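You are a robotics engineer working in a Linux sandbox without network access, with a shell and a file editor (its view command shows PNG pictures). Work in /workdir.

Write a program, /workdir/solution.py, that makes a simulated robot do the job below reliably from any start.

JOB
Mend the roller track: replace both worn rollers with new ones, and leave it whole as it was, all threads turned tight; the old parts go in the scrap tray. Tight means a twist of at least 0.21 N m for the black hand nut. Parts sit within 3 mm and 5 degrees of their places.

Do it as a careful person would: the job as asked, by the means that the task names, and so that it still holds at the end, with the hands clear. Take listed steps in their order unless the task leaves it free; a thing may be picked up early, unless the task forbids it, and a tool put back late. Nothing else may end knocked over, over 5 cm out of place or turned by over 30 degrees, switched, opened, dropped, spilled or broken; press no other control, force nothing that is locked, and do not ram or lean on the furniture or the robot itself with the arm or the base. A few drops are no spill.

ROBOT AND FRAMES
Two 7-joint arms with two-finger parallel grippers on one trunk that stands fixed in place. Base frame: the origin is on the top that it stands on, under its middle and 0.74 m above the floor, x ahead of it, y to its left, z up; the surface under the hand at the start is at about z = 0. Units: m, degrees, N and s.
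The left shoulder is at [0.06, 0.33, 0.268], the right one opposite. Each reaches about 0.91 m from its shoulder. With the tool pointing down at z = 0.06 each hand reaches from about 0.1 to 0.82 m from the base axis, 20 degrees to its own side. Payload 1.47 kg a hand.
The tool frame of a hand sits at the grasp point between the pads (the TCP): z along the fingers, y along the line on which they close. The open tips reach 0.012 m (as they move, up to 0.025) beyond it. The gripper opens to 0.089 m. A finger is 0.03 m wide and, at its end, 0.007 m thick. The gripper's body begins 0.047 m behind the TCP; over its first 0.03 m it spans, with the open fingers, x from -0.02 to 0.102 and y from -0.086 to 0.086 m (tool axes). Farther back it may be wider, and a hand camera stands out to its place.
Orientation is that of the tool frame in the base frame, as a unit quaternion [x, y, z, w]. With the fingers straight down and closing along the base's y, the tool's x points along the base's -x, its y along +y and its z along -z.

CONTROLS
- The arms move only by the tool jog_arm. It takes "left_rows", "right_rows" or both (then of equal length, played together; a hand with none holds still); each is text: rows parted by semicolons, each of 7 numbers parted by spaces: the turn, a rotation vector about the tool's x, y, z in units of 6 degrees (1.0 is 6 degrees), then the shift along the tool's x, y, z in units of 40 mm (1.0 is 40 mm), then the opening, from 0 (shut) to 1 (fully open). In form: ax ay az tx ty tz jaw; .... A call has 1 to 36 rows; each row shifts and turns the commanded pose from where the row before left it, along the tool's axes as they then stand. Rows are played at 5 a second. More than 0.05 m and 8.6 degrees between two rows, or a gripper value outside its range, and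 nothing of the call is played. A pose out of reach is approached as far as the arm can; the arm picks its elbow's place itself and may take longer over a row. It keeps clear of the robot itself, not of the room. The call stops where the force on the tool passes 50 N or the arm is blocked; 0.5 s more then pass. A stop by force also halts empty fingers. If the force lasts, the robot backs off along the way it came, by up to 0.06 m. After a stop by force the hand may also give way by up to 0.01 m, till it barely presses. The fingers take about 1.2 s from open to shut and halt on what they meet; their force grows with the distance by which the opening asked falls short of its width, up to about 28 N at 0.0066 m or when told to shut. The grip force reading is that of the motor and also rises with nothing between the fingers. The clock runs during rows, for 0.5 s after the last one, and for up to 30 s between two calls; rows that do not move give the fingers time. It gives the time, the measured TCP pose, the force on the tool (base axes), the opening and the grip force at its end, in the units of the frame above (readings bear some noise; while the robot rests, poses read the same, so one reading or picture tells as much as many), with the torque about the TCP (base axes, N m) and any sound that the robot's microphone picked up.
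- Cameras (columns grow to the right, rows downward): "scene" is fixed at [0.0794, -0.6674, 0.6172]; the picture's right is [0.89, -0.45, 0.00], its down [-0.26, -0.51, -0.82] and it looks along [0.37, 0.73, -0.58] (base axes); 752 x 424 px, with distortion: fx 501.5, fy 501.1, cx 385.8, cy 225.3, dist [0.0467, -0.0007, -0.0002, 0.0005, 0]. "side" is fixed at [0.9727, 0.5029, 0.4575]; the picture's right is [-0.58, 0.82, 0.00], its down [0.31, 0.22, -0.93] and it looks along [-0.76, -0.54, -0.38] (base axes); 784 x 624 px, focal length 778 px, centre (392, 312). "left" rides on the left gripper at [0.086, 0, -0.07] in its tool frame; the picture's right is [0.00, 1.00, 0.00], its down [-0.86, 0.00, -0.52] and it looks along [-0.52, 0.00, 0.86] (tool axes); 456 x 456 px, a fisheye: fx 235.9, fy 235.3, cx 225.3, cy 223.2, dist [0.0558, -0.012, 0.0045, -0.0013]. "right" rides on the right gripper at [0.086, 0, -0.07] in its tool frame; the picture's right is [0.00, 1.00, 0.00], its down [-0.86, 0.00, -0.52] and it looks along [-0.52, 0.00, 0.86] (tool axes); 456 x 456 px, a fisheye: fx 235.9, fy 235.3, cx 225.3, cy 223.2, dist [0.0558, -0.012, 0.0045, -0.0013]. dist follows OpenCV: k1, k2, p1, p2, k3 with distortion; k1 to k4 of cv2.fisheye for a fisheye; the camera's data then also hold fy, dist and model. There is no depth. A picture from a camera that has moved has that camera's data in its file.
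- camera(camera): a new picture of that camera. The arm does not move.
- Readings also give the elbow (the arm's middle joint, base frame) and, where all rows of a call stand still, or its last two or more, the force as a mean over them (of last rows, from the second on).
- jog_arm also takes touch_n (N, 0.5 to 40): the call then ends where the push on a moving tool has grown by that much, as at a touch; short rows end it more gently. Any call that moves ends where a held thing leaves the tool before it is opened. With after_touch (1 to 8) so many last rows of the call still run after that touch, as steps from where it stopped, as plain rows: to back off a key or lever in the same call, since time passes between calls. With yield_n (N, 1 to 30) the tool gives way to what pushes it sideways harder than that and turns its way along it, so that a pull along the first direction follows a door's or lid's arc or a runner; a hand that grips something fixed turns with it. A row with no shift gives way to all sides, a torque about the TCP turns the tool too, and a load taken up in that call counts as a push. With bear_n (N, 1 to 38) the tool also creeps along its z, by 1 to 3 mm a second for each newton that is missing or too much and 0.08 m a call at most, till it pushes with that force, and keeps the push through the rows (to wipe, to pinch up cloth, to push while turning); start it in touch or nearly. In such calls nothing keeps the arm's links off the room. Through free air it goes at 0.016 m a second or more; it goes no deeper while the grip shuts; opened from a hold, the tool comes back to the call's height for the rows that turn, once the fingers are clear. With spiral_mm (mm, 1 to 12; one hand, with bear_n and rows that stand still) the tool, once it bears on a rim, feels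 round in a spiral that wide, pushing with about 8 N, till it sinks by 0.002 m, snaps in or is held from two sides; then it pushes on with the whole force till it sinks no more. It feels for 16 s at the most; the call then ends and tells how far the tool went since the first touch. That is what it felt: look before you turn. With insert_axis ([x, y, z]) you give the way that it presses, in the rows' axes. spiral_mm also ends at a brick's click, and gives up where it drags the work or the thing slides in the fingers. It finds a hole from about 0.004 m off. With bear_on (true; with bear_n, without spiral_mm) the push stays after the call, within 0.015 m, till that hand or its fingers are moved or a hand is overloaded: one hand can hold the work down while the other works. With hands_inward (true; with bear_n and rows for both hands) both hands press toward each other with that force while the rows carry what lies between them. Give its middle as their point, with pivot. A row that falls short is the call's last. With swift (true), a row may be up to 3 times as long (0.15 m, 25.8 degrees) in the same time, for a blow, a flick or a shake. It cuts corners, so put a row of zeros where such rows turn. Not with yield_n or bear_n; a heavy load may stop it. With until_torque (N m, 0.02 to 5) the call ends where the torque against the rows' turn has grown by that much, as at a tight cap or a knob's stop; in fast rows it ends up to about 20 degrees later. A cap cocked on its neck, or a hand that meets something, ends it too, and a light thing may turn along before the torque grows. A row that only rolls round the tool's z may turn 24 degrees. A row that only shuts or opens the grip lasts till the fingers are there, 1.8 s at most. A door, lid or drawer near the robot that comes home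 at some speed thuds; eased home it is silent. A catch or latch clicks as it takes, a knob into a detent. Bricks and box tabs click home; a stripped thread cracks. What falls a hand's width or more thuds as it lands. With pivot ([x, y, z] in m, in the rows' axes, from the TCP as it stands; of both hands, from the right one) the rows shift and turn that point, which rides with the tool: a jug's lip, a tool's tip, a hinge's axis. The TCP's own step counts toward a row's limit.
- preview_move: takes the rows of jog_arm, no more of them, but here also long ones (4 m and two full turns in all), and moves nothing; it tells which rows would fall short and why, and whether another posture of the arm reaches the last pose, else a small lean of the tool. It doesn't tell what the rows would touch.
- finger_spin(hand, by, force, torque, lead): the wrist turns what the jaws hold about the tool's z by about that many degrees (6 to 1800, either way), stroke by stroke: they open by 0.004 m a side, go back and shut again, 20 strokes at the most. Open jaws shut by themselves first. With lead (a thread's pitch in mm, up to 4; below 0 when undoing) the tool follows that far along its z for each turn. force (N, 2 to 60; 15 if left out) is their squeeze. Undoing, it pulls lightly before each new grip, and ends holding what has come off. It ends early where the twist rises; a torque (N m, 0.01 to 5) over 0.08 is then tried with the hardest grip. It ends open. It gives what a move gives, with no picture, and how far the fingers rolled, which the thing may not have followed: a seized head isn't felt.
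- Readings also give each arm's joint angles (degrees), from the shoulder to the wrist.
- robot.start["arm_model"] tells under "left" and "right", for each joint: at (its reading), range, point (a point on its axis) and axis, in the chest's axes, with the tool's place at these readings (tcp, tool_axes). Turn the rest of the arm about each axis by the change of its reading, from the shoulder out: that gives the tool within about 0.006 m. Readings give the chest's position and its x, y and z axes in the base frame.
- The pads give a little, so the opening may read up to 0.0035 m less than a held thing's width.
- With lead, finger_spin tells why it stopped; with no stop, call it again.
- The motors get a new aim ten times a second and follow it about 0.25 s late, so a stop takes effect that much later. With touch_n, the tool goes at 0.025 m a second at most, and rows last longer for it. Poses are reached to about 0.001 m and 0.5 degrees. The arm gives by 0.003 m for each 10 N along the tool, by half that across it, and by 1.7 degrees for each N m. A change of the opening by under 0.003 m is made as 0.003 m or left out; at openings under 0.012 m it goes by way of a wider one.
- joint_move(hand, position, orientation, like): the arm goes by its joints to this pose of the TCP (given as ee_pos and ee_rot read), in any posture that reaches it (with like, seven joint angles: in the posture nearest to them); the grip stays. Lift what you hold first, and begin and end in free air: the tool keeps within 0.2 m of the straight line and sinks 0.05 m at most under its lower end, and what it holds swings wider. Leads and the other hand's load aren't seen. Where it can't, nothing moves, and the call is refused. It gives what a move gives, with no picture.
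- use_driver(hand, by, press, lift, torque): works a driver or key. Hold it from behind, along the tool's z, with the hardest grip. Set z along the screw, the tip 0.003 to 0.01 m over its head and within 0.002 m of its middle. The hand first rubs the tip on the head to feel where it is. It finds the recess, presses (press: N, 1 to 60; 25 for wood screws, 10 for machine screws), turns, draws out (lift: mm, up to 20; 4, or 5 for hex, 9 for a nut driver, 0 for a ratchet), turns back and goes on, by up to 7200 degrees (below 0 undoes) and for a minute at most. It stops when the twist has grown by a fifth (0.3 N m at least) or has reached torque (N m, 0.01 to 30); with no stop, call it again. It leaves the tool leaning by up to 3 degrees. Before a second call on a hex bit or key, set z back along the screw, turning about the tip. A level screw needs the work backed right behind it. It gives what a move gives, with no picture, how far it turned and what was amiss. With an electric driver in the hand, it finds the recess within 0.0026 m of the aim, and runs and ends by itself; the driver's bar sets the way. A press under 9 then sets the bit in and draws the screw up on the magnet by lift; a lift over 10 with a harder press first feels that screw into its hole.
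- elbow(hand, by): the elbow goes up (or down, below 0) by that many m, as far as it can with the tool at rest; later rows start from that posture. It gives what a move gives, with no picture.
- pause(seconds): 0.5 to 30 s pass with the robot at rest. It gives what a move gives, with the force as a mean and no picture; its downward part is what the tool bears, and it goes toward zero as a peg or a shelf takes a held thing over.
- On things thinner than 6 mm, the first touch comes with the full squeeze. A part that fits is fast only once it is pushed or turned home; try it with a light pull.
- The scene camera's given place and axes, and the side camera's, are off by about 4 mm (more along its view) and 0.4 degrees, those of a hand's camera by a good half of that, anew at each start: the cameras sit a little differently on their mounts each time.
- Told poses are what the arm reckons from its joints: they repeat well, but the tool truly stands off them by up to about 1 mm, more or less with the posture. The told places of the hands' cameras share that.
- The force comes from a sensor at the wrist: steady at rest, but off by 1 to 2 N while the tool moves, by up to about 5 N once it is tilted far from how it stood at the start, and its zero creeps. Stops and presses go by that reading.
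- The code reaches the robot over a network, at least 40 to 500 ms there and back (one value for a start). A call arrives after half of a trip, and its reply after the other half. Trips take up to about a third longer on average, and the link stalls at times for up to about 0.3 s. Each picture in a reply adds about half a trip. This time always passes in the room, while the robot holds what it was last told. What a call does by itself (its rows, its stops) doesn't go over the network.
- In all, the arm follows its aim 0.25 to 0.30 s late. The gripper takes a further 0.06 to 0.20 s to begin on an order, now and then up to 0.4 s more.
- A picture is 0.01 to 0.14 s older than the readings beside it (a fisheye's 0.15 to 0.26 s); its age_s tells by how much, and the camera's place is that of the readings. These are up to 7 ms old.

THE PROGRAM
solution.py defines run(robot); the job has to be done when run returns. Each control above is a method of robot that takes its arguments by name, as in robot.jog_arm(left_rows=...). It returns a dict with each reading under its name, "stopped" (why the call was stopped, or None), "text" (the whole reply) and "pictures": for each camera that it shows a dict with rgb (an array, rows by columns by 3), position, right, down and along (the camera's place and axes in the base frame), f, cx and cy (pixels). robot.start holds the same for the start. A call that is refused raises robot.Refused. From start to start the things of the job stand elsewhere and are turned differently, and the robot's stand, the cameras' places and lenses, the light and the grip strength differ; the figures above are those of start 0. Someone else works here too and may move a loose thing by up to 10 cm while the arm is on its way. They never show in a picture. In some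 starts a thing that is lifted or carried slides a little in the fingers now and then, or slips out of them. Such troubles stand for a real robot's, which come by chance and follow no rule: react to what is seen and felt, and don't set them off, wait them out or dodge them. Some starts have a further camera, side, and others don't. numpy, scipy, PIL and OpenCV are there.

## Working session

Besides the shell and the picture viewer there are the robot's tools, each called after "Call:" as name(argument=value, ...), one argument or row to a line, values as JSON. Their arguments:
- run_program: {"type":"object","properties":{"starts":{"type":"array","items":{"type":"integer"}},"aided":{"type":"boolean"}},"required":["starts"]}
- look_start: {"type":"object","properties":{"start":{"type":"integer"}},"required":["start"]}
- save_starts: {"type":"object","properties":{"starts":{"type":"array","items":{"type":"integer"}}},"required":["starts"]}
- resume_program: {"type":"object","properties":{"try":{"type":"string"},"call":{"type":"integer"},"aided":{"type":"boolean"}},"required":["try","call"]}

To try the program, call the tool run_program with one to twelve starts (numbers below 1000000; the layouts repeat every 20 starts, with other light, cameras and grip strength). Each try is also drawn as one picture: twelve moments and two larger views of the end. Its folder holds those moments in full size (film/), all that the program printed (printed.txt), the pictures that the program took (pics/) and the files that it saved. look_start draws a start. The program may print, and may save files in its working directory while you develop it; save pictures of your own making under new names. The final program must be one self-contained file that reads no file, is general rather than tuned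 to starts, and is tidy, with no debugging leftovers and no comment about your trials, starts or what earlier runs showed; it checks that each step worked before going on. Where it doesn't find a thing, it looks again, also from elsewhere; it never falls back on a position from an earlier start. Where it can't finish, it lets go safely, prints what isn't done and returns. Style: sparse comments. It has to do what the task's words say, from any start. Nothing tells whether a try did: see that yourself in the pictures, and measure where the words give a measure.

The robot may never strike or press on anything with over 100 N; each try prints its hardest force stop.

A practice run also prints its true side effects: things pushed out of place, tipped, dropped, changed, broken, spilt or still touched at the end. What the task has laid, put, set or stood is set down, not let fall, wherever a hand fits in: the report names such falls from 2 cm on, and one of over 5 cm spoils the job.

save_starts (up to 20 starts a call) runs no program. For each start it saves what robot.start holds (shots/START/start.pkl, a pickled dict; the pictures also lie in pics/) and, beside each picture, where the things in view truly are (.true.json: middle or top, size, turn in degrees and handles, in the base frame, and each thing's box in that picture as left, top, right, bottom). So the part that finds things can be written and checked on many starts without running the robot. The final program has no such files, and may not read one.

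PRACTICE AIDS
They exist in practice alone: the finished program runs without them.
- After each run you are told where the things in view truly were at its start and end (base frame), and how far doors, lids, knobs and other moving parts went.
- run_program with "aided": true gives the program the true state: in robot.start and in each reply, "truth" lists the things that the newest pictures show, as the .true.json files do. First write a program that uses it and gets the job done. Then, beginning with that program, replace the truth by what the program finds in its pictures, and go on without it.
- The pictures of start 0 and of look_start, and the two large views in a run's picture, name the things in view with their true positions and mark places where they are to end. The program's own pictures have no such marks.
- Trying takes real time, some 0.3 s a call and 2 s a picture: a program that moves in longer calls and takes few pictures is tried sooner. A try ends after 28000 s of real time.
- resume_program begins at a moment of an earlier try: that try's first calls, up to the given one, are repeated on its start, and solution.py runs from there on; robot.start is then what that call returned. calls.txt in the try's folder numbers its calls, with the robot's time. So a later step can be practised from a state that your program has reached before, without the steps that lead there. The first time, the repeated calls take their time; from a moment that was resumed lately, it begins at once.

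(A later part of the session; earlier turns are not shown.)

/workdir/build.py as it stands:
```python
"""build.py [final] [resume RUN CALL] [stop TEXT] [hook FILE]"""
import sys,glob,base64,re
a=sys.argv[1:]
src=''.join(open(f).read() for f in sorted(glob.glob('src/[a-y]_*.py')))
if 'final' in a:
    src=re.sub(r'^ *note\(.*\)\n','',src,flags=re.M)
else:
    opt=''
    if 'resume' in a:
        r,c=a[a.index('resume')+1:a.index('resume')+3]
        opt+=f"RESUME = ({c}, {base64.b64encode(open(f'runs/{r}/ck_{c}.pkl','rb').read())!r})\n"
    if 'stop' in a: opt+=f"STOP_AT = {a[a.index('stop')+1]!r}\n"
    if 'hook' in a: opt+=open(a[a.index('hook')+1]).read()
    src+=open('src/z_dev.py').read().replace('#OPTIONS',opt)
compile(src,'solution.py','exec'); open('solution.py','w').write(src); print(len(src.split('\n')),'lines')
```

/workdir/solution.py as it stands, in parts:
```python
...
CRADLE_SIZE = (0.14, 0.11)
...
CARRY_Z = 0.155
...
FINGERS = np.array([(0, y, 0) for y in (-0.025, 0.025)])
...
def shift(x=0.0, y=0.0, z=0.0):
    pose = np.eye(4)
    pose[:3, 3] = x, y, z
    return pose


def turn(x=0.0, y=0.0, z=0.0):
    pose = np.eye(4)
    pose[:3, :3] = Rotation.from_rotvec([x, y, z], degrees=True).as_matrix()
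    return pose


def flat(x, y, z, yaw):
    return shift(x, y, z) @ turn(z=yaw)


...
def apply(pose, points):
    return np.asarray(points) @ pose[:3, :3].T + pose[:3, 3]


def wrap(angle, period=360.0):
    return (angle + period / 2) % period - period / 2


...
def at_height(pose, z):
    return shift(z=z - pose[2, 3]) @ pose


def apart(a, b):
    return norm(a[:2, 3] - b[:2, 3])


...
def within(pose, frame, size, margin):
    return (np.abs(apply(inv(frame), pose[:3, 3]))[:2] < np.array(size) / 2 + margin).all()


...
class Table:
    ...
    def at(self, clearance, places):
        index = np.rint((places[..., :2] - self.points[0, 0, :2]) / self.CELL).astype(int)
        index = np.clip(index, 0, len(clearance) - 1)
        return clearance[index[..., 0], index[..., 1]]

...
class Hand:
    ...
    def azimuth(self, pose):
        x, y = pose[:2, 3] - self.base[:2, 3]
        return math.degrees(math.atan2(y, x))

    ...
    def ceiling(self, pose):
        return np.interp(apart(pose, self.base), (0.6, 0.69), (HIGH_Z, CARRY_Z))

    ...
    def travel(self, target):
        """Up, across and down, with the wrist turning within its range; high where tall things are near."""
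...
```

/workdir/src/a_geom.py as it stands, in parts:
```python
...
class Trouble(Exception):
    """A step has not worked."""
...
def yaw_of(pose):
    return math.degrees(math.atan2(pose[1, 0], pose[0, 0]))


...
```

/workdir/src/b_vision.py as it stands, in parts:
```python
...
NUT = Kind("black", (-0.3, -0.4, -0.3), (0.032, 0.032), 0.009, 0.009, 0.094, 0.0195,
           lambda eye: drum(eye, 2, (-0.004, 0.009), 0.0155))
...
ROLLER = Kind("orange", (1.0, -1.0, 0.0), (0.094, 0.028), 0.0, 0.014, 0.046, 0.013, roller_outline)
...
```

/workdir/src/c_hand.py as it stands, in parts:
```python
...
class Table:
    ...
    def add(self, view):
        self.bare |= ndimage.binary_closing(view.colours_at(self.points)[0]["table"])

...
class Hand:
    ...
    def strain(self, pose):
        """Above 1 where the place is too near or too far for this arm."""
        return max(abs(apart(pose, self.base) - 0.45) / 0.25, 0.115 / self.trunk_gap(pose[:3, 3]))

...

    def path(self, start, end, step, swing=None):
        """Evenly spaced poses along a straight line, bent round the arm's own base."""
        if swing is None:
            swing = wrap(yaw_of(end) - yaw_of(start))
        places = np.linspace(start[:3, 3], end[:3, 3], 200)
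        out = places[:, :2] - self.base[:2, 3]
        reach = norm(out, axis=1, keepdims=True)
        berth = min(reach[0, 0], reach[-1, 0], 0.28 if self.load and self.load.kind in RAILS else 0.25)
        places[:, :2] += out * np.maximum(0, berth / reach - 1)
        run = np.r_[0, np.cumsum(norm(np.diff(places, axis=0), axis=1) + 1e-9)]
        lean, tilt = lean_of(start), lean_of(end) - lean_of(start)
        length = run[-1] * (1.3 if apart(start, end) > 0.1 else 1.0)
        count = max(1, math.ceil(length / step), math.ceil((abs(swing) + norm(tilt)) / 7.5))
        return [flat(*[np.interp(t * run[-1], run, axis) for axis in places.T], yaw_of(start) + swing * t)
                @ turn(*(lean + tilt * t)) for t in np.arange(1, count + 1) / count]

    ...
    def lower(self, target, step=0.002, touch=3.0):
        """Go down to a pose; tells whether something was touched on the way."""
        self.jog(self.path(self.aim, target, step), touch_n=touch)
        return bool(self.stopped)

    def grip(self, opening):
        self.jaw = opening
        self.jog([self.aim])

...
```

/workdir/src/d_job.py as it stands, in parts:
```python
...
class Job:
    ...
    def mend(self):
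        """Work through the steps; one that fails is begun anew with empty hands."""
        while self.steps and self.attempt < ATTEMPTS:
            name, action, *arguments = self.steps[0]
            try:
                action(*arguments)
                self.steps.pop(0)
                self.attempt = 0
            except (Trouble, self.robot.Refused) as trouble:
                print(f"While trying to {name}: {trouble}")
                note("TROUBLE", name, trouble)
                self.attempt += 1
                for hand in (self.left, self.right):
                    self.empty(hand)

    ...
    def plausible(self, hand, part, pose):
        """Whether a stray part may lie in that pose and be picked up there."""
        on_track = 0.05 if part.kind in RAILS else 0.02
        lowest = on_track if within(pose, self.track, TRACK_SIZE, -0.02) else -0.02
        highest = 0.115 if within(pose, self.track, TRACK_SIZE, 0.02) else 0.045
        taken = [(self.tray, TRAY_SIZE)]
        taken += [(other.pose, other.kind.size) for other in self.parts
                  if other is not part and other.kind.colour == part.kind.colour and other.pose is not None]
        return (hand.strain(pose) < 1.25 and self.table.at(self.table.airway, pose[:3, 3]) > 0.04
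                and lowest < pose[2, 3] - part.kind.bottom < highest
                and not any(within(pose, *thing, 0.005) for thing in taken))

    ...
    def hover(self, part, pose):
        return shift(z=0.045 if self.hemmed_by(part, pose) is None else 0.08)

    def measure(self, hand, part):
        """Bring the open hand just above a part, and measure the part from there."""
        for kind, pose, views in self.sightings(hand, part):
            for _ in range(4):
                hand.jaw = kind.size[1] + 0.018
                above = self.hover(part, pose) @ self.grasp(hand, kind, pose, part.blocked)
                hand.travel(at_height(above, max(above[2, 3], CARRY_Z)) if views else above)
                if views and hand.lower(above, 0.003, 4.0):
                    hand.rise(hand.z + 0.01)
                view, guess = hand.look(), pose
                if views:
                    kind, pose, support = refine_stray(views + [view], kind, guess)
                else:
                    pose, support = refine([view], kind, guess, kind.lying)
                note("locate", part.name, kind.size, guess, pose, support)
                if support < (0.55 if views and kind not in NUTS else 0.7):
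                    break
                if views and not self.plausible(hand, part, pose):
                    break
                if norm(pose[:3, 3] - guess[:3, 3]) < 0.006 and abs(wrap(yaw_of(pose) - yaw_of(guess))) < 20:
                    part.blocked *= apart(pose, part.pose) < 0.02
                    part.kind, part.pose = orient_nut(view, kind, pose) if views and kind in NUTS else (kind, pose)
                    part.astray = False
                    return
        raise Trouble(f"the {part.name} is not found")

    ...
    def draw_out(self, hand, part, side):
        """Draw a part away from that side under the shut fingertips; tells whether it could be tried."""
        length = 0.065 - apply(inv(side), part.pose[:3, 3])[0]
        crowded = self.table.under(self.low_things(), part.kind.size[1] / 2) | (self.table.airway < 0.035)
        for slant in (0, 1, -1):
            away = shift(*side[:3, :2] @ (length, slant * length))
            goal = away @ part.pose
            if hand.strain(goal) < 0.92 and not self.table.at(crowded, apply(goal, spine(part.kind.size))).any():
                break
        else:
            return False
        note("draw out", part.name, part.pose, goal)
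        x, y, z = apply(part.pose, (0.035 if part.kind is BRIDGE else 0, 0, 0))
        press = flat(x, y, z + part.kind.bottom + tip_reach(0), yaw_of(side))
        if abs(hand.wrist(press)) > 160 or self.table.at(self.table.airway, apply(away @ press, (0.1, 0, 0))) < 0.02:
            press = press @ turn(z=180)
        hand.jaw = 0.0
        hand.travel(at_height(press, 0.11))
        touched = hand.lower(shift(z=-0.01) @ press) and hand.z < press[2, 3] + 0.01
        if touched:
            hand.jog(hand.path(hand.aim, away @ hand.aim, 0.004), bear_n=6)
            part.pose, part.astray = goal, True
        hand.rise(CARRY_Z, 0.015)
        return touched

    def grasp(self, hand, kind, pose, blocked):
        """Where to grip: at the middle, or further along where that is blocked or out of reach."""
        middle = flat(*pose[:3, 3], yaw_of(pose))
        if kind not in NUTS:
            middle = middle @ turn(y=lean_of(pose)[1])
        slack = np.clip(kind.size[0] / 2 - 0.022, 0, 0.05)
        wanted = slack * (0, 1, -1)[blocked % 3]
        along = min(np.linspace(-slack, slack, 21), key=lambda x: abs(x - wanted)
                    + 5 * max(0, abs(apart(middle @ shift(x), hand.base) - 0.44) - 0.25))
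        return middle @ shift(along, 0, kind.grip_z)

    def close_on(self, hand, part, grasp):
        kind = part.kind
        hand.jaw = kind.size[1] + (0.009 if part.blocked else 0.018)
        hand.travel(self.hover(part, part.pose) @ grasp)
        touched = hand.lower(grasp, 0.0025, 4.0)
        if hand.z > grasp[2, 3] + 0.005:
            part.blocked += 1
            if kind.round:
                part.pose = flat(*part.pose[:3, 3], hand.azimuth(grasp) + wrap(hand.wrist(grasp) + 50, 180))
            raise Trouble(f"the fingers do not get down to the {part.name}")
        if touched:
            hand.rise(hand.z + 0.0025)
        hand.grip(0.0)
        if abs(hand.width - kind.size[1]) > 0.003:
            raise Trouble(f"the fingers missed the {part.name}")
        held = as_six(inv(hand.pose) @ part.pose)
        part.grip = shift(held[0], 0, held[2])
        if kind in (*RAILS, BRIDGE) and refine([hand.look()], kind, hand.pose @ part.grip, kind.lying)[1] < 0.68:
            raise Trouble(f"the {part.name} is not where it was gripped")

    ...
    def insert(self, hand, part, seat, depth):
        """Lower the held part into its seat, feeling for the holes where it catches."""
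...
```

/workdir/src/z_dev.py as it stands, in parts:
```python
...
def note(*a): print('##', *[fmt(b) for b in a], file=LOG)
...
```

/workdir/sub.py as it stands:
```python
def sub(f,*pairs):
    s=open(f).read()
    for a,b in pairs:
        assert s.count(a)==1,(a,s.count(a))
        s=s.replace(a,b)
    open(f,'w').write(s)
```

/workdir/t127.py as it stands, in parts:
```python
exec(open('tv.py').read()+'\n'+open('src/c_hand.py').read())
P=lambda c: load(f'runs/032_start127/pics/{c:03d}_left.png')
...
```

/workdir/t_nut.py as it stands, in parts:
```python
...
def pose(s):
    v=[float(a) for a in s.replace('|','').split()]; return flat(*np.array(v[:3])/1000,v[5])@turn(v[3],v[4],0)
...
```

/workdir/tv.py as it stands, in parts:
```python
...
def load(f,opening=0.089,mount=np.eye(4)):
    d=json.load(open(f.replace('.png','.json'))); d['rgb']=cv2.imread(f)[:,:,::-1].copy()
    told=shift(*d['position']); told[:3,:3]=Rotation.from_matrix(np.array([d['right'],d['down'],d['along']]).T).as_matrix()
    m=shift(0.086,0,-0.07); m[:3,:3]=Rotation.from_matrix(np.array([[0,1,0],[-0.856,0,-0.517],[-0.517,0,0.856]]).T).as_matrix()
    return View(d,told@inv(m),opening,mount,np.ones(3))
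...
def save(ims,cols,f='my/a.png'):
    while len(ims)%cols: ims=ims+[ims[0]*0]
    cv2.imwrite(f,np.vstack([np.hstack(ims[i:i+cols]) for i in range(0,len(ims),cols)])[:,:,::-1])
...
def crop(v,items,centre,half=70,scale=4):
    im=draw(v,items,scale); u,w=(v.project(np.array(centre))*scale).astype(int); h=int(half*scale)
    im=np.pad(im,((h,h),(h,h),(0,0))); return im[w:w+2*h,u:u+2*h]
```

View /workdir/my/m.png

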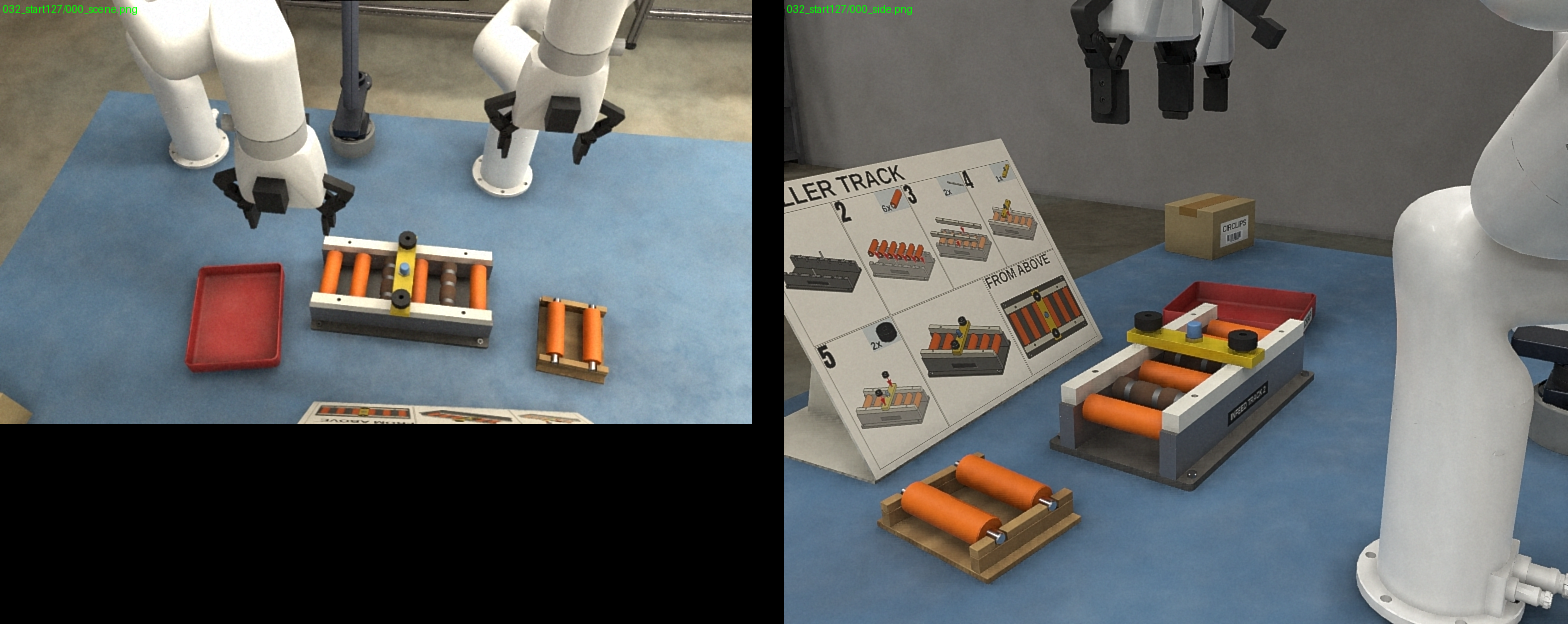

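```bash
cd /workdir; python3 - <<'E'
import pickle
s=pickle.load(open('shots/7/start.pkl','rb'))
m=s['arm_model']['left']
print(m.keys() if isinstance(m,dict) else type(m))
print([ (j['range']) for j in (m['joints'] if isinstance(m,dict) else m)])
E
for f in hook_wall.py hook_mix.py hook_carry.py flt.sh sub.py; do echo "--- $f"; cat $f; done; ls runs | sed 's/_start.*//' | uniq -c | tail -15; ls -la --time-style=full-iso runs/031_start110/calls.txt runs/032_start120/calls.txt runs/032_start129/calls.txt runs/031_start110/solution.py
```

```text
dict_keys(['at', 'range', 'point', 'axis', 'slides', 'tcp', 'tool_axes'])
--- hook_wall.py
import random
def hook(job):
    rng = random.Random(str(job.robot.start['left_ee_pos']) + 'SEED')
    done = set(); insert = Job.insert
    def my_insert(s, hand, part, seat, depth):
        if part.name in done: return insert(s, hand, part, seat, depth)
        done.add(part.name)
        side = rng.choice((-1, 1)) if s.table.at(s.table.airway, apply(s.track, (0.17, 0, 0))) > 0.02 else -1
        place = s.track @ flat(side * (0.09 + part.kind.size[1] / 2 + rng.uniform(0.0, 0.012)), rng.uniform(-0.08, 0.08), 0.11, -90)
        hand.travel(place @ inv(part.grip))
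        hand.lower(at_height(hand.aim, 0.075), 0.002)
        hand.load = None
        note('DROP', part.name, hand.pose)
        hand.grip(part.kind.size[1] + 0.006)
        part.pose, part.astray = flat(*hand.pose[:2, 3], part.pose[2, 3], yaw_of(hand.pose)), True
        raise Trouble('test drop')
    Job.insert = my_insert
--- hook_mix.py
import random
def hook(job):
    rng = random.Random(str(job.robot.start['left_ee_pos']) + 'B')
    spy = job.robot; raw = spy.__getattr__('jog_arm'); jog = Hand.jog; seen = set()
    def my_jog(s, poses, **o):
        part = s.load
        name = list.__getitem__(job.steps, 0)[0]
        if part and not o and apart(poses[-1], s.aim) > 0.12 and len(poses) <= 36 and name not in seen:
            seen.add(name)
            if rng.random() < 0.3:
                k = rng.randrange(len(poses))
                def cut(**kw):
                    key = f'{s.side}_rows'; rows = kw[key].split(';')
                    rows = rows[:k] + [r.rsplit(' ', 1)[0] + ' %.3f' % ((part.kind.size[1] + 0.006) / 0.089) for r in rows[k:]]
                    return raw(**{key: ';'.join(rows)})
                spy.jog_arm = cut; s.load = None
                jog(s, poses[:k + 4]); del spy.jog_arm
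                s.jaw = part.kind.size[1] + 0.006
                note('DROP', part.name, k, len(poses), s.pose)
                part.pose, part.astray = flat(*s.pose[:2, 3], part.pose[2, 3], yaw_of(s.pose)), True
                raise Trouble('test drop')
        jog(s, poses, **o)
    Hand.jog = my_jog
--- hook_carry.py
import random
ATTEMPTS = 5
def hook(job):
    rng = random.Random(str(job.robot.start['left_ee_pos']) + 'SEED')
    spy = job.robot; raw = spy.__getattr__('jog_arm'); jog = Hand.jog; counts = {}
    def my_jog(s, poses, **o):
        part = s.load
        name = list.__getitem__(job.steps, 0)[0]
        if part and not o and apart(poses[-1], s.aim) > 0.12 and len(poses) <= 36 and counts.get(name, 0) < LIMIT(name, part):
            counts[name] = counts.get(name, 0) + 1
            k = len(poses) - 2 if part.kind in NUTS else rng.randrange(len(poses))
            def cut(**kw):
                key = f'{s.side}_rows'; rows = kw[key].split(';')
                rows = rows[:k] + [r.rsplit(' ', 1)[0] + ' %.3f' % ((part.kind.size[1] + 0.006) / 0.089) for r in rows[k:]]
                return raw(**{key: ';'.join(rows)})
            spy.jog_arm = cut; s.load = None
            jog(s, poses[:k + 4]); del spy.jog_arm
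            s.jaw = part.kind.size[1] + 0.006
            note('DROP', part.name, k, len(poses), s.pose)
            part.pose, part.astray = flat(*s.pose[:2, 3], part.pose[2, 3], yaw_of(s.pose)), True
            raise Trouble('test drop')
        jog(s, poses, **o)
    Hand.jog = my_jog
def LIMIT(name, part): return 0 if part.kind in NUTS else int(random.Random(name + str(part.seat[0, 3])).random() < 0.25)
--- flt.sh
sed -E 's/roller\[[0-9]+, -?[0-9]+, 46\]@-?90\/90 //g; s/rail\[[0-9]+, -?[0-9]+, 64\]@-?90\/0 //g; s/ worn\[.*//; s/ M\[[^]]*\]//; s/ q\[[^]]*\]//; s/; the commanded.*//; s/\(the readings.*//; s/ +\[.(stops so|head pan).*//; s/stopped in row [0-9]+ \(left hand\)://; s/the force on the tool //; s/ft_rows=//' runs/$1/log.txt | grep -v candidate
--- sub.py
def sub(f,*pairs):
    s=open(f).read()
    for a,b in pairs:
        assert s.count(a)==1,(a,s.count(a))
        s=s.replace(a,b)
    open(f,'w').write(s)
      6 018
      1 019
      1 020
      1 021
      1 022
     10 023
     10 024
      1 025
      1 026
      1 027
      4 028
      4 029
      8 030
     10 031
     10 032
-rw-r--r-- 1 agent agent  7110 1970-01-01 00:00:00.000000000 +0000 runs/031_start110/calls.txt
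-rw-r--r-- 1 agent agent 55347 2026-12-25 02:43:32.749654698 +0000 runs/031_start110/solution.py
-rw-r--r-- 1 agent agent  6902 1970-01-01 00:00:00.000000000 +0000 runs/032_start120/calls.txt
-rw-r--r-- 1 agent agent  8784 1970-01-01 00:00:00.000000000 +0000 runs/032_start129/calls.txtTraceback (most recent call last):
  File "<stdin>", line 5, in <module>
KeyError: 'joints'
```

```bash
cd /workdir; python3 - <<'E'
import pickle
s=pickle.load(open('shots/7/start.pkl','rb'))
print(s['arm_model']['left']['range'])
E
ls runs | grep -E '^0(1[89]|2[0-9]|30)' | tr '\n' ' '; echo; for r in runs/030_start*; do echo $r $(grep -c DROP $r/log.txt) $(tail -1 $r/printed.txt | cut -c1-100); done; ls runs/030_start67; grep -E '^## STEP' runs/030_start67/log.txt | head -40
```

```text
[[-175.0, 175.0], [-116.0, 118.0], [-175.0, 175.0], [-3.0, 181.0], [-175.0, 175.0], [-95.0, 178.0], [-175.0, 175.0]]
018_start0 018_start1 018_start10 018_start13 018_start3 018_start9 019_start9 020_start13 021_start0 022_start0 023_start40 023_start41 023_start43 023_start45 023_start47 023_start49 023_start51 023_start53 023_start55 023_start57 024_start100 024_start101 024_start102 024_start103 024_start104 024_start105 024_start106 024_start107 024_start108 024_start109 025_start102 026_start102 027_start40 028_start61 028_start62 028_start65 028_start72 029_start62 029_start65 029_start68 029_start72 030_start63 030_start64 030_start66 030_start67 030_start69 030_start70 030_start71 030_start73 
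runs/030_start63 1 The track is mended.
runs/030_start64 1 Not done: fit the first new roller; fit the second new roller; fit the far rail; fit the near rail;
runs/030_start66 4 Not done: take off the far rail; find the worn rollers; scrap the first worn roller; scrap the secon
runs/030_start67 1 Not done: scrap the second worn roller; fit the first new roller; fit the second new roller; fit the
runs/030_start69 1 Not done: take off the near nut; take off the far nut; take off the bridge; take off the near rail;
runs/030_start70 4 Not done: tighten the far nut; check the finished track
runs/030_start71 7 Not done: tighten the near nut; tighten the far nut; check the finished track
runs/030_start73 1 Not done: take off the far nut; take off the bridge; take off the near rail; take off the far rail;
calls.txt
ck_0.pkl
ck_110.pkl
ck_130.pkl
ck_135.pkl
ck_157.pkl
ck_165.pkl
ck_192.pkl
ck_228.pkl
ck_266.pkl
ck_304.pkl
ck_32.pkl
ck_51.pkl
ck_70.pkl
ck_90.pkl
film
film.png
log.txt
pics
printed.txt
solution.py
## STEP find the track, the tray and the new rollers at call 0 cpu 0.895
## STEP take off the near nut at call 32 cpu 20.851
## STEP take off the far nut at call 51 cpu 21.454
## STEP take off the bridge at call 70 cpu 21.938
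## STEP take off the near rail at call 90 cpu 22.457
## STEP take off the far rail at call 110 cpu 22.970
## STEP find the worn rollers at call 130 cpu 23.531
## STEP scrap the first worn roller at call 135 cpu 23.626
## STEP scrap the second worn roller at call 157 cpu 30.025
## STEP scrap the second worn roller at call 165 cpu 30.119
## STEP scrap the second worn roller at call 192 cpu 61.243
## STEP scrap the second worn roller at call 228 cpu 89.475
## STEP scrap the second worn roller at call 266 cpu 114.843
## STEP scrap the second worn roller at call 304 cpu 142.349
```

```bash
cd /workdir; for s in 64 66 67 69 70 71 73; do echo "== $s"; grep -E 'DROP' runs/030_start$s/log.txt | tail -1; grep -E 'TROUBLE' runs/030_start$s/log.txt | tail -5 | cut -c1-130; done; python3 - <<'E'
from PIL import Image, ImageDraw
ims=[]
for s in (64,66,67,69,70,71,73):
    im=Image.open(f'runs/030_start{s}/film.png').convert('RGB'); w,h=im.size
    im=im.crop((0,int(h*0.6),w//2,h)); ImageDraw.Draw(im).text((5,5),str(s),fill=(0,255,0)); ims.append(im)
W,H=max(i.size[0] for i in ims),max(i.size[1] for i in ims)
M=Image.new('RGB',(W*3,H*3))
for k,i in enumerate(ims): M.paste(i,(k%3*W,k//3*H))
M.save('my/m.png'); print(M.size)
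E
```

```text
== 64
## DROP first new roller 4 8 <428.3 23.2 154.5 | 0.2 -0.2 0.2>
## TROUBLE fit the first new roller the fingers do not get down to the first new roller
## TROUBLE fit the first new roller the fingers do not get down to the first new roller
## TROUBLE fit the first new roller the fingers do not get down to the first new roller
## TROUBLE fit the first new roller the fingers do not get down to the first new roller
## TROUBLE fit the first new roller the fingers do not get down to the first new roller
== 66
## DROP far rail 0 14 <428.1 175.2 339.9 | -0.1 -0.1 -90.0>
## TROUBLE take off the far rail the far rail is not found
## TROUBLE take off the far rail the far rail is not found
## TROUBLE take off the far rail the far rail is not found
## TROUBLE take off the far rail the far rail is not found
## TROUBLE take off the far rail the far rail is not found
== 67
## DROP second worn roller 3 11 <419.4 -2.8 154.5 | 0.3 -0.4 6.7>
## TROUBLE scrap the second worn roller the second worn roller is not found
## TROUBLE scrap the second worn roller the second worn roller is not found
## TROUBLE scrap the second worn roller the second worn roller is not found
## TROUBLE scrap the second worn roller the second worn roller is not found
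## TROUBLE scrap the second worn roller the second worn roller is not found
== 69
## DROP near nut 4 21 <335.4 299.4 167.8 | 0.4 0.1 93.1>
## TROUBLE take off the near nut the near nut is not found
## TROUBLE take off the near nut the near nut is not found
## TROUBLE take off the near nut the near nut is not found
## TROUBLE take off the near nut the near nut is not found
## TROUBLE take off the near nut the near nut is not found
== 70
## DROP far nut 8 15 <436.9 149.9 153.2 | 0.3 0.2 2.3>
## TROUBLE tighten the far nut the fingers do not get down to the far nut
## TROUBLE tighten the far nut the fingers do not get down to the far nut
## TROUBLE tighten the far nut the fingers do not get down to the far nut
## TROUBLE tighten the far nut the fingers do not get down to the far nut
## TROUBLE tighten the far nut the fingers do not get down to the far nut
== 71
## DROP near nut 13 15 <220.1 -0.2 155.1 | -0.1 -0.2 0.6>
## TROUBLE tighten the near nut the near nut is not found
## TROUBLE tighten the near nut the near nut is not found
## TROUBLE tighten the near nut the near nut is not found
## TROUBLE tighten the near nut the near nut is not found
## TROUBLE tighten the near nut the near nut is not found
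== 73
## DROP far nut 12 13 <454.1 425.1 340.6 | 0.1 -0.2 10.1>
## TROUBLE take off the far nut the far nut is not found
## TROUBLE take off the far nut the far nut is not found
## TROUBLE take off the far nut the far nut is not found
## TROUBLE take off the far nut the far nut is not found
## TROUBLE take off the far nut the far nut is not found
(1920, 1200)
```

View /workdir/my/m.png

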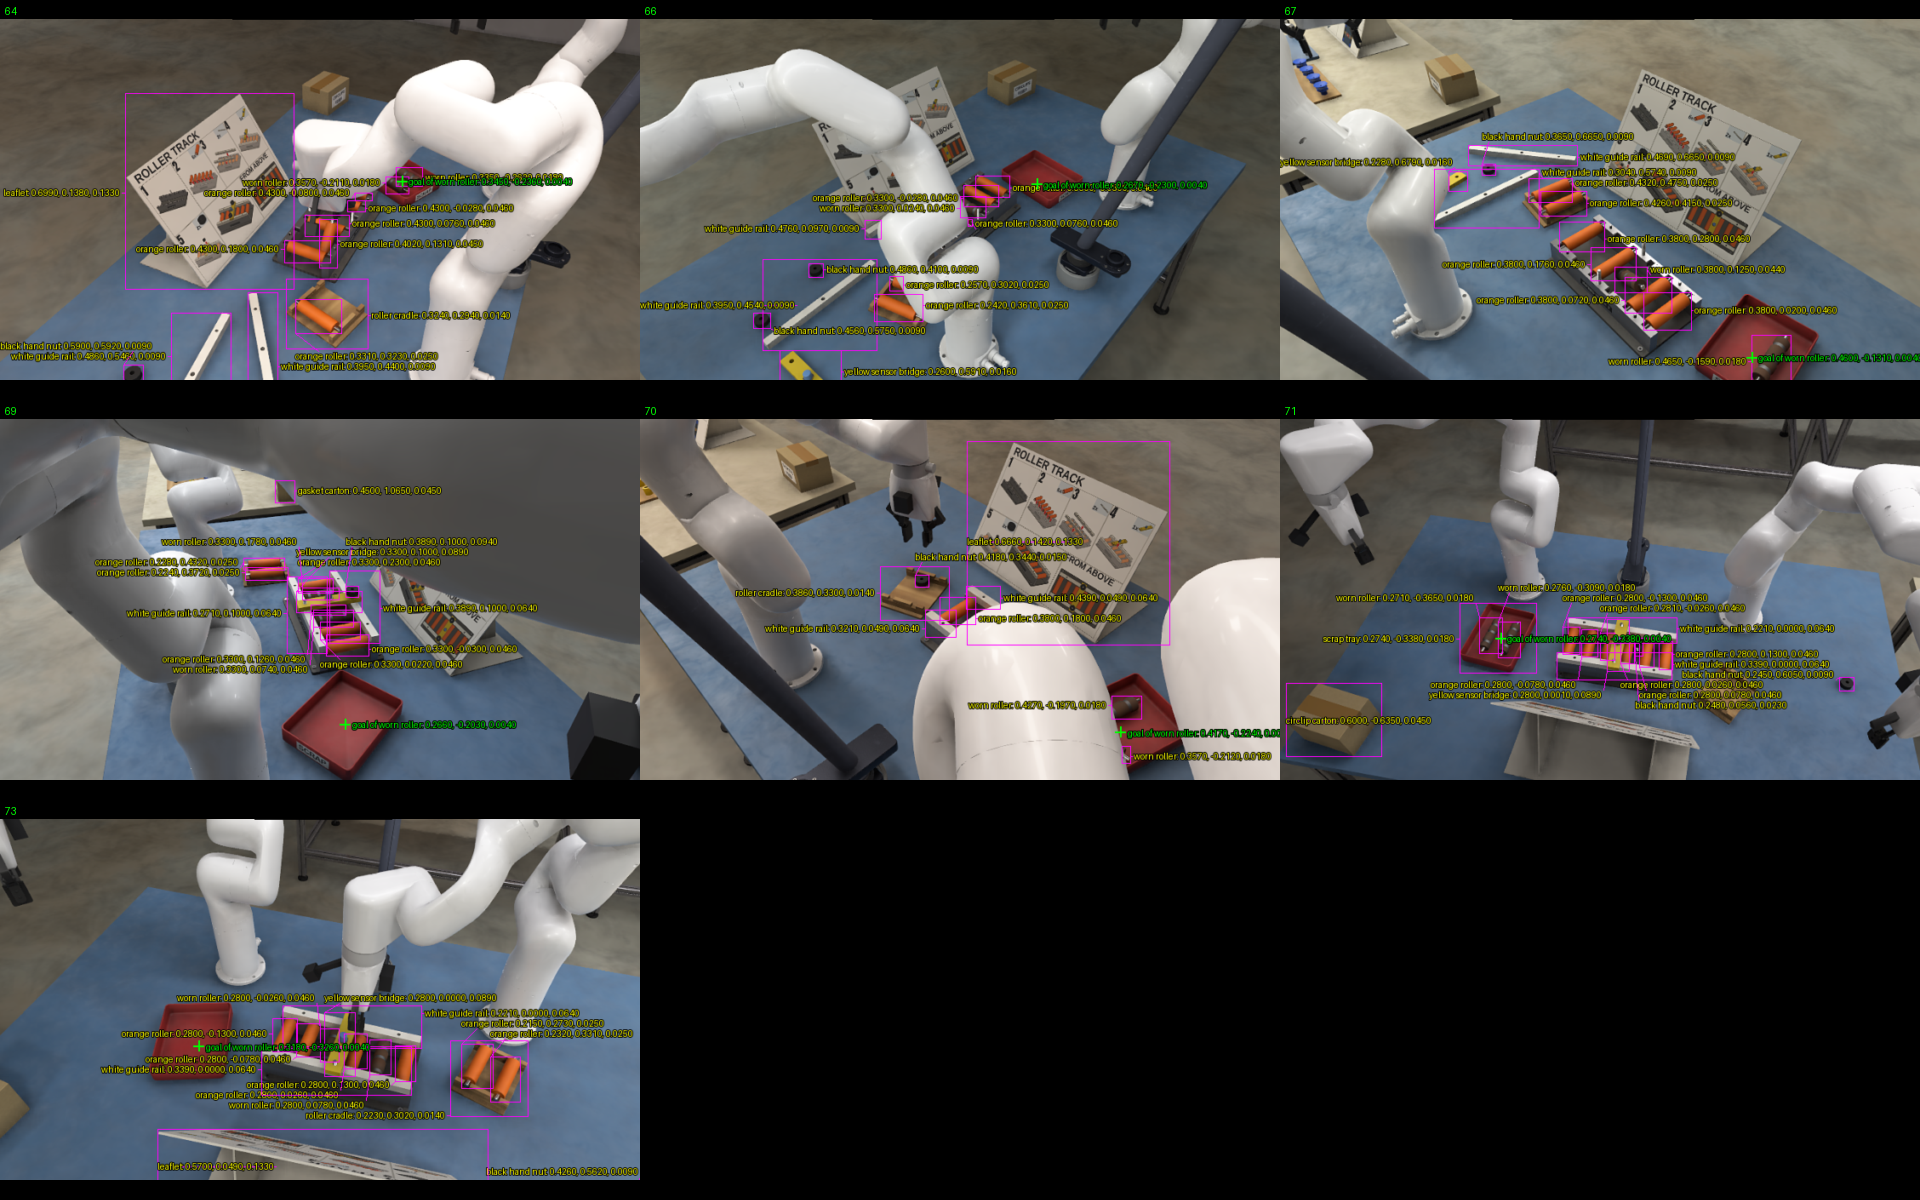

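```bash
cd /workdir; echo 67; sed -n '/DROP/,$p' runs/030_start67/log.txt | grep -E '^##' | grep -vE 'STEP|tray|floor' | head -24 | cut -c1-170; echo 66;  sed -n '/DROP far rail/,$p' runs/030_start66/log.txt | grep -E '^##' | head -12 | cut -c1-170; echo 70; awk '/DROP far nut 8/{f=1} f' runs/030_start70/log.txt | grep -E '^##|TOUCH' | grep -v candidate| head -30 | cut -c1-150; echo; echo natural; grep -l 'slipped' runs/*/printed.txt | while read f; do d=$(dirname $f); echo $d $(grep slipped $f | sed 's/While trying to //; s/:.*//' | tr '\n' ';'); done
```

```text
67
## DROP second worn roller 3 11 <419.4 -2.8 154.5 | 0.3 -0.4 6.7>
## TROUBLE scrap the second worn roller test drop
## TROUBLE scrap the second worn roller the second worn roller is not found
## candidate [0.094 0.028] 0.531 <373.4 113.2 50.0 | 0.0 0.0 48.0> <368.0 100.9 49.2 | 0.1 -5.5 46.8> 0.473
## locate second worn roller [0.094 0.028] <368.0 100.9 49.2 | 0.1 -5.5 46.8> <368.2 101.4 48.7 | 0.0 -5.7 47.2> 0.322
## candidate [0.094 0.028] 0.534 <379.9 117.8 50.0 | 0.0 0.0 48.0> <374.1 100.4 57.3 | 0.0 -5.2 47.3> 0.539
## locate second worn roller [0.094 0.028] <374.1 100.4 57.3 | 0.0 -5.2 47.3> <369.3 101.2 51.6 | 0.1 -8.2 46.7> 0.395
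## TROUBLE scrap the second worn roller the second worn roller is not found
## candidate [0.094 0.028] 0.521 <373.4 113.2 50.0 | 0.0 0.0 48.0> <369.0 101.7 50.4 | -0.0 -1.4 49.5> 0.473
## locate second worn roller [0.094 0.028] <369.0 101.7 50.4 | -0.0 -1.4 49.5> <368.3 102.6 48.4 | 0.0 -4.0 48.4> 0.340
## candidate [0.094 0.028] 0.536 <381.0 114.7 50.0 | 0.0 0.0 60.0> <373.3 106.8 53.3 | 0.1 -1.0 48.4> 0.487
## locate second worn roller [0.094 0.028] <373.3 106.8 53.3 | 0.1 -1.0 48.4> <376.4 110.1 59.5 | 0.1 -5.7 48.4> 0.342
## TROUBLE scrap the second worn roller the second worn roller is not found
## candidate [0.094 0.028] 0.524 <373.4 113.2 50.0 | 0.0 0.0 48.0> <369.3 101.9 50.0 | -0.0 -2.2 49.2> 0.500
## locate second worn roller [0.094 0.028] <369.3 101.9 50.0 | -0.0 -2.2 49.2> <364.6 105.1 41.5 | 0.2 5.7 55.7> 0.340
## candidate [0.094 0.028] 0.628 <380.4 117.0 50.0 | 0.0 0.0 78.0> <376.1 100.5 44.5 | -0.2 16.4 76.4> 0.461
## locate second worn roller [0.094 0.028] <376.1 100.5 44.5 | -0.2 16.4 76.4> <376.4 103.3 49.0 | -0.5 30.8 75.7> 0.365
## TROUBLE scrap the second worn roller the second worn roller is not found
## candidate [0.094 0.028] 0.503 <379.9 117.8 50.0 | 0.0 0.0 48.0> <374.3 100.2 57.3 | 0.0 -5.2 47.3> 0.539
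## locate second worn roller [0.094 0.028] <374.3 100.2 57.3 | 0.0 -5.2 47.3> <369.9 99.8 53.1 | 0.5 -11.4 43.8> 0.441
## candidate [0.094 0.028] 0.554 <382.0 122.3 50.0 | 0.0 0.0 72.0> <365.8 102.6 37.8 | -0.6 7.4 62.9> 0.486
## locate second worn roller [0.094 0.028] <365.8 102.6 37.8 | -0.6 7.4 62.9> <365.0 107.4 39.9 | -1.4 9.7 57.2> 0.326
## TROUBLE scrap the second worn roller the second worn roller is not found
## END [scrap the second worn roller]
66
## DROP far rail 0 14 <428.1 175.2 339.9 | -0.1 -0.1 -90.0>
## TROUBLE take off the far rail test drop
## STEP take off the far rail at call 165 cpu 52.307
## candidate [0.300 0.018] 0.579 <674.1 315.2 10.0 | 0.0 0.0 -150.0> <677.8 318.9 6.1 | -0.0 2.0 -151.3> 0.579
## locate far rail [0.300 0.018] <677.8 318.9 6.1 | -0.0 2.0 -151.3> <679.5 322.2 2.3 | -0.0 2.4 -150.9> 0.164
## candidate [0.300 0.018] 0.660 <276.4 51.0 60.0 | 0.0 0.0 -90.0> <258.4 34.1 7.0 | -0.3 10.6 -93.5> 0.644
## locate far rail [0.300 0.018] <258.4 34.1 7.0 | -0.3 10.6 -93.5> <261.3 37.8 15.4 | -0.3 11.1 -93.5> 0.564
## candidate [0.300 0.018] 0.561 <400.0 244.2 10.0 | 0.0 0.0 -88.0> <400.0 245.0 6.0 | 0.0 2.9 -86.8> 0.559
## locate far rail [0.300 0.018] <400.0 245.0 6.0 | 0.0 2.9 -86.8> <398.4 242.6 11.6 | -0.0 -0.0 -88.2> 0.389
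## TROUBLE take off the far rail the far rail is not found
## STEP take off the far rail at call 207 cpu 116.662
## candidate [0.300 0.018] 0.924 <274.0 40.3 60.0 | 0.0 0.0 -90.0> <275.5 40.3 61.1 | -0.0 -0.8 -89.7> 0.856
70
## DROP far nut 8 15 <436.9 149.9 153.2 | 0.3 0.2 2.3>
## TROUBLE tighten the far nut test drop
## STEP tighten the far nut at call 399 cpu 60.408
## locate far nut [0.032 0.032] <414.6 345.7 13.3 | -0.5 0.9 2.6> <415.5 344.7 14.7 | -0.6 -1.1 2.6> 0.821
## boss 39.741 39.587
409 [1292] l jog_ar ft_rows=18,touch_n=4.0 <415.6 344.2 50.6 | 0.1 -0.0 2.4> F[-0.6, 0.1, 1.0] M[0.06, 0.0, 0.05] w0.05 g0 q[ -1 152   0] stopped in r
## TROUBLE tighten the far nut the fingers do not get down to the far nut
## STEP tighten the far nut at call 410 cpu 73.834
## locate far nut [0.032 0.032] <415.5 344.7 14.7 | 0.0 0.0 52.6> <416.0 344.5 14.7 | 0.0 0.0 52.6> 0.714
416 [1304] l jog_ar ft_rows=19,touch_n=4.0 <416.2 344.6 51.9 | -0.1 0.1 52.8> F[-0.5, 0.1, 0.7] M[0.03, -0.03, 0.04] w0.0408 g0 q[ -1 152  50] stopped
## TROUBLE tighten the far nut the fingers do not get down to the far nut
## STEP tighten the far nut at call 417 cpu 73.973
## locate far nut [0.032 0.032] <416.0 344.5 14.7 | 0.0 0.0 -77.4> <416.7 345.0 14.7 | 0.0 0.0 -77.4> 0.738
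423 [1317] l jog_ar ft_rows=18,touch_n=4.0 <416.7 344.6 51.8 | 0.2 0.1 -77.7> F[-0.2, 0.1, 0.5] M[-0.01, -0.01, 0.02] w0.0408 g0 q[ -1 152 -80] stoppe
## TROUBLE tighten the far nut the fingers do not get down to the far nut
## STEP tighten the far nut at call 424 cpu 74.127
## locate far nut [0.032 0.032] <416.7 345.0 14.7 | 0.0 0.0 -27.4> <417.0 344.7 14.8 | 0.0 0.0 -27.4> 0.714
430 [1329] l jog_ar ft_rows=19,touch_n=4.0 <417.1 344.6 51.8 | -0.2 -0.2 -27.5> F[-0.1, -0.3, 0.7] M[0.06, -0.01, 0.03] w0.0408 g0 q[ -1 152 -30] stop
## TROUBLE tighten the far nut the fingers do not get down to the far nut
## STEP tighten the far nut at call 431 cpu 74.283
## locate far nut [0.032 0.032] <417.0 344.7 14.8 | 0.0 0.0 22.6> <418.0 344.6 14.8 | 0.0 0.0 22.6> 0.714
437 [1341] l jog_ar ft_rows=19,touch_n=4.0 <417.9 345.0 51.6 | -0.1 0.0 23.0> F[-0.1, -0.1, 0.1] M[0.02, 0.0, 0.02] w0.0408 g0 q[ -1 152  20] stopped 
## TROUBLE tighten the far nut the fingers do not get down to the far nut
## END [tighten the far nut]

natural
runs/011_start18 take off the far rail;
runs/011_start9 take off the bridge;
runs/012_start31 take off the far rail;
runs/013_start23 take off the near nut;
runs/017_start28 take off the bridge;
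runs/023_start43 fit the far rail;
runs/024_start102 tighten the near nut;
runs/024_start108 tighten the far nut;
runs/026_start102 tighten the near nut;
runs/031_start113 take off the bridge;fit the far rail;fit the far rail;
runs/032_start121 tighten the far nut;
runs/032_start126 take off the near rail;
runs/032_start127 take off the near rail;tighten the far nut;
runs/032_start129 take off the near nut;fit the bridge;
```

```bash
cd /workdir; cp -r src old/src_ctx7_before; cp solution.py old/final_ctx6.py; python3 - <<'E'
from sub import sub
sub('src/d_job.py',
("self.table.at(self.table.airway, pose[:3, 3]) > 0.04\n","self.table.at(self.table.airway, pose[:3, 3]) > 0.012\n"),
("""                hand.travel(at_height(above, max(above[2, 3], CARRY_Z)) if views else above)
""","""                clear = CARRY_Z if self.table.at(self.table.airway, pose[:3, 3]) > 0.11 else 0.26
                hand.travel(at_height(above, max(above[2, 3], min(clear, hand.ceiling(above)))) if views else above)
"""),
("""        return middle @ shift(along, 0, kind.grip_z)
""","""        return self.facing(hand, kind, middle @ shift(along, 0, kind.grip_z))

    def facing(self, hand, kind, grasp):
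        \"\"\"Turn a grasp, as the part's shape allows, until the fingers and the camera keep off tall things.\"\"\"
        def room(pose):
            clearance = self.table.at(self.table.airway, apply(pose, [*FINGERS, (0.06, 0, 0)]))
            return min(0.015, *clearance) - (abs(hand.wrist(pose)) > 160)

        turns = sorted(range(-165, 181, 15), key=abs) if kind.round else (0, 180)
        return max((grasp @ turn(z=yaw) for yaw in turns), key=room)
"""),
("""        hand.travel(self.hover(part, part.pose) @ grasp)
""","""        above = self.hover(part, part.pose) @ grasp
        hand.travel(at_height(above, max(above[2, 3], hand.z)) if apart(hand.pose, above) < 0.025 else above)
"""),
("""            if kind.round:
                part.pose = flat(*part.pose[:3, 3], hand.azimuth(grasp) + wrap(hand.wrist(grasp) + 50, 180))
""","""            if kind.round:
                cradled = within(grasp, self.cradle, CRADLE_SIZE, 0) and part.blocked % 2
                wrist = hand.wrist(self.cradle) if cradled else hand.wrist(grasp) + 50
                part.pose = flat(*part.pose[:3, 3], hand.azimuth(self.cradle if cradled else grasp) + wrap(wrist, 180))
"""))
E
grep -n "hand.travel(at_height(press" src/d_job.py; grep -E '^## (spares|spot)' runs/030_start70/log.txt | cut -c1-250 | head -3
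```

```text
294:        hand.travel(at_height(press, 0.11))
## spares [[0.912 0.396 0.304 24.000] [0.888 0.374 0.358 18.000] [0.665 0.370 0.152 0.000] [0.977 0.368 0.174 0.000] [0.949 0.374 0.360 18.000] [0.929 0.396 0.304 18.000]]
## spot near rail <365.0 485.0 0.0 | 0.0 0.0 -10.0>
## spot far rail <500.0 575.0 0.0 | 0.0 0.0 -50.0>
```

```bash
cd /workdir; python3 - <<'E'
from sub import sub
sub('src/d_job.py',
("""        return self.facing(hand, kind, middle @ shift(along, 0, kind.grip_z))

    def facing(self, hand, kind, grasp):
        \"\"\"Turn a grasp, as the part's shape allows, until the fingers and the camera keep off tall things.\"\"\"
        def room(pose):
            clearance = self.table.at(self.table.airway, apply(pose, [*FINGERS, (0.06, 0, 0)]))
            return min(0.015, *clearance) - (abs(hand.wrist(pose)) > 160)

        turns = sorted(range(-165, 181, 15), key=abs) if kind.round else (0, 180)
        return max((grasp @ turn(z=yaw) for yaw in turns), key=room)
""","""        return hand.facing(middle @ shift(along, 0, kind.grip_z), freely=kind.round)
"""),
("""        if abs(hand.wrist(press)) > 160 or self.table.at(self.table.airway, apply(away @ press, (0.1, 0, 0))) < 0.02:
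            press = press @ turn(z=180)
""","""        press = inv(away) @ hand.facing(away @ press, freely=True)
"""),
("""            if kind.round:
                cradled = within(grasp, self.cradle, CRADLE_SIZE, 0) and part.blocked % 2
                wrist = hand.wrist(self.cradle) if cradled else hand.wrist(grasp) + 50
                part.pose = flat(*part.pose[:3, 3], hand.azimuth(self.cradle if cradled else grasp) + wrap(wrist, 180))
""","""            if kind.round and part.blocked % 2 and within(grasp, self.cradle, CRADLE_SIZE, 0):
                part.pose = flat(*part.pose[:3, 3], yaw_of(self.cradle))
            elif kind.round:
                part.pose = flat(*part.pose[:3, 3], hand.azimuth(grasp) + wrap(hand.wrist(grasp) + 50, 180))
"""))
sub('src/c_hand.py',
("""    def path(self, start, end, step, swing=None):
""","""    def facing(self, pose, freely):
        \"\"\"Turn a pose half round, or freely, where its fingers or camera would meet a tall thing.\"\"\"
        def room(turned):
            clearance = self.table.at(self.table.airway, apply(turned, [*FINGERS, (0.06, 0, 0)]))
            return min(0.015, *clearance) - (abs(self.wrist(turned)) > 160)

        turns = [0, 180] + (sorted(range(-165, 180, 15), key=abs) if freely else [])
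        return max((pose @ turn(z=yaw) for yaw in turns), key=room)

    def path(self, start, end, step, swing=None):
"""))
E
cat > hook_board.py <<'E'
import random
def hook(job):
    rng = random.Random(str(job.robot.start['left_ee_pos']) + 'A')
    done = set(); insert = Job.insert
    def my_insert(s, hand, part, seat, depth):
        if part.name in done or part.kind is ROLLER or part.name in ('near rail',): return insert(s, hand, part, seat, depth)
        done.add(part.name)
        air = lambda p: s.table.at(s.table.airway, p[:3, 3])
        y = rng.uniform(-0.1, 0.2) if part.kind is NUT else rng.uniform(-0.03, 0.08)
        want = rng.uniform(0.02, 0.04)
        line = [s.track @ shift(x, y) for x in np.arange(0.1, 0.32, 0.002)]
        line = [p for p in line if air(p) <= want and hand.strain(p) < 1]
        if part.name == 'far nut' and rng.random() < 0.5:
            place = at_height(s.cradle @ shift(rng.uniform(-0.025, 0.025), rng.uniform(-0.02, 0.02)), 0.075); z = 0.065
        elif not line:
            note('NO BOARD', part.name); return insert(s, hand, part, seat, depth)
        else:
            g = [air(shift(*d) @ line[0]) - air(shift(*(-np.array(d))) @ line[0]) for d in ((0.015, 0, 0), (0, 0.015, 0))]
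            normal = math.degrees(math.atan2(-g[1], -g[0]))
            place = flat(*line[0][:2, 3], 0.075, normal - (110 if part.kind is NUT else 90)); z = rng.uniform(0.05, 0.1) if part.kind is NUT else 0.05
        hand.travel(at_height(place, 0.28) @ inv(part.grip))
        hand.lower(at_height(hand.aim, z), 0.004, 4.0)
        hand.load = None
        note('DROP', part.name, hand.pose, 'airway', air(hand.pose))
        hand.grip(part.kind.size[1] + 0.006)
        part.pose, part.astray = flat(*hand.pose[:2, 3], part.pose[2, 3], yaw_of(hand.pose)), True
        raise Trouble('test drop')
    Job.insert = my_insert
E
python3 build.py hook hook_board.py
```

```text
1338 lines
```

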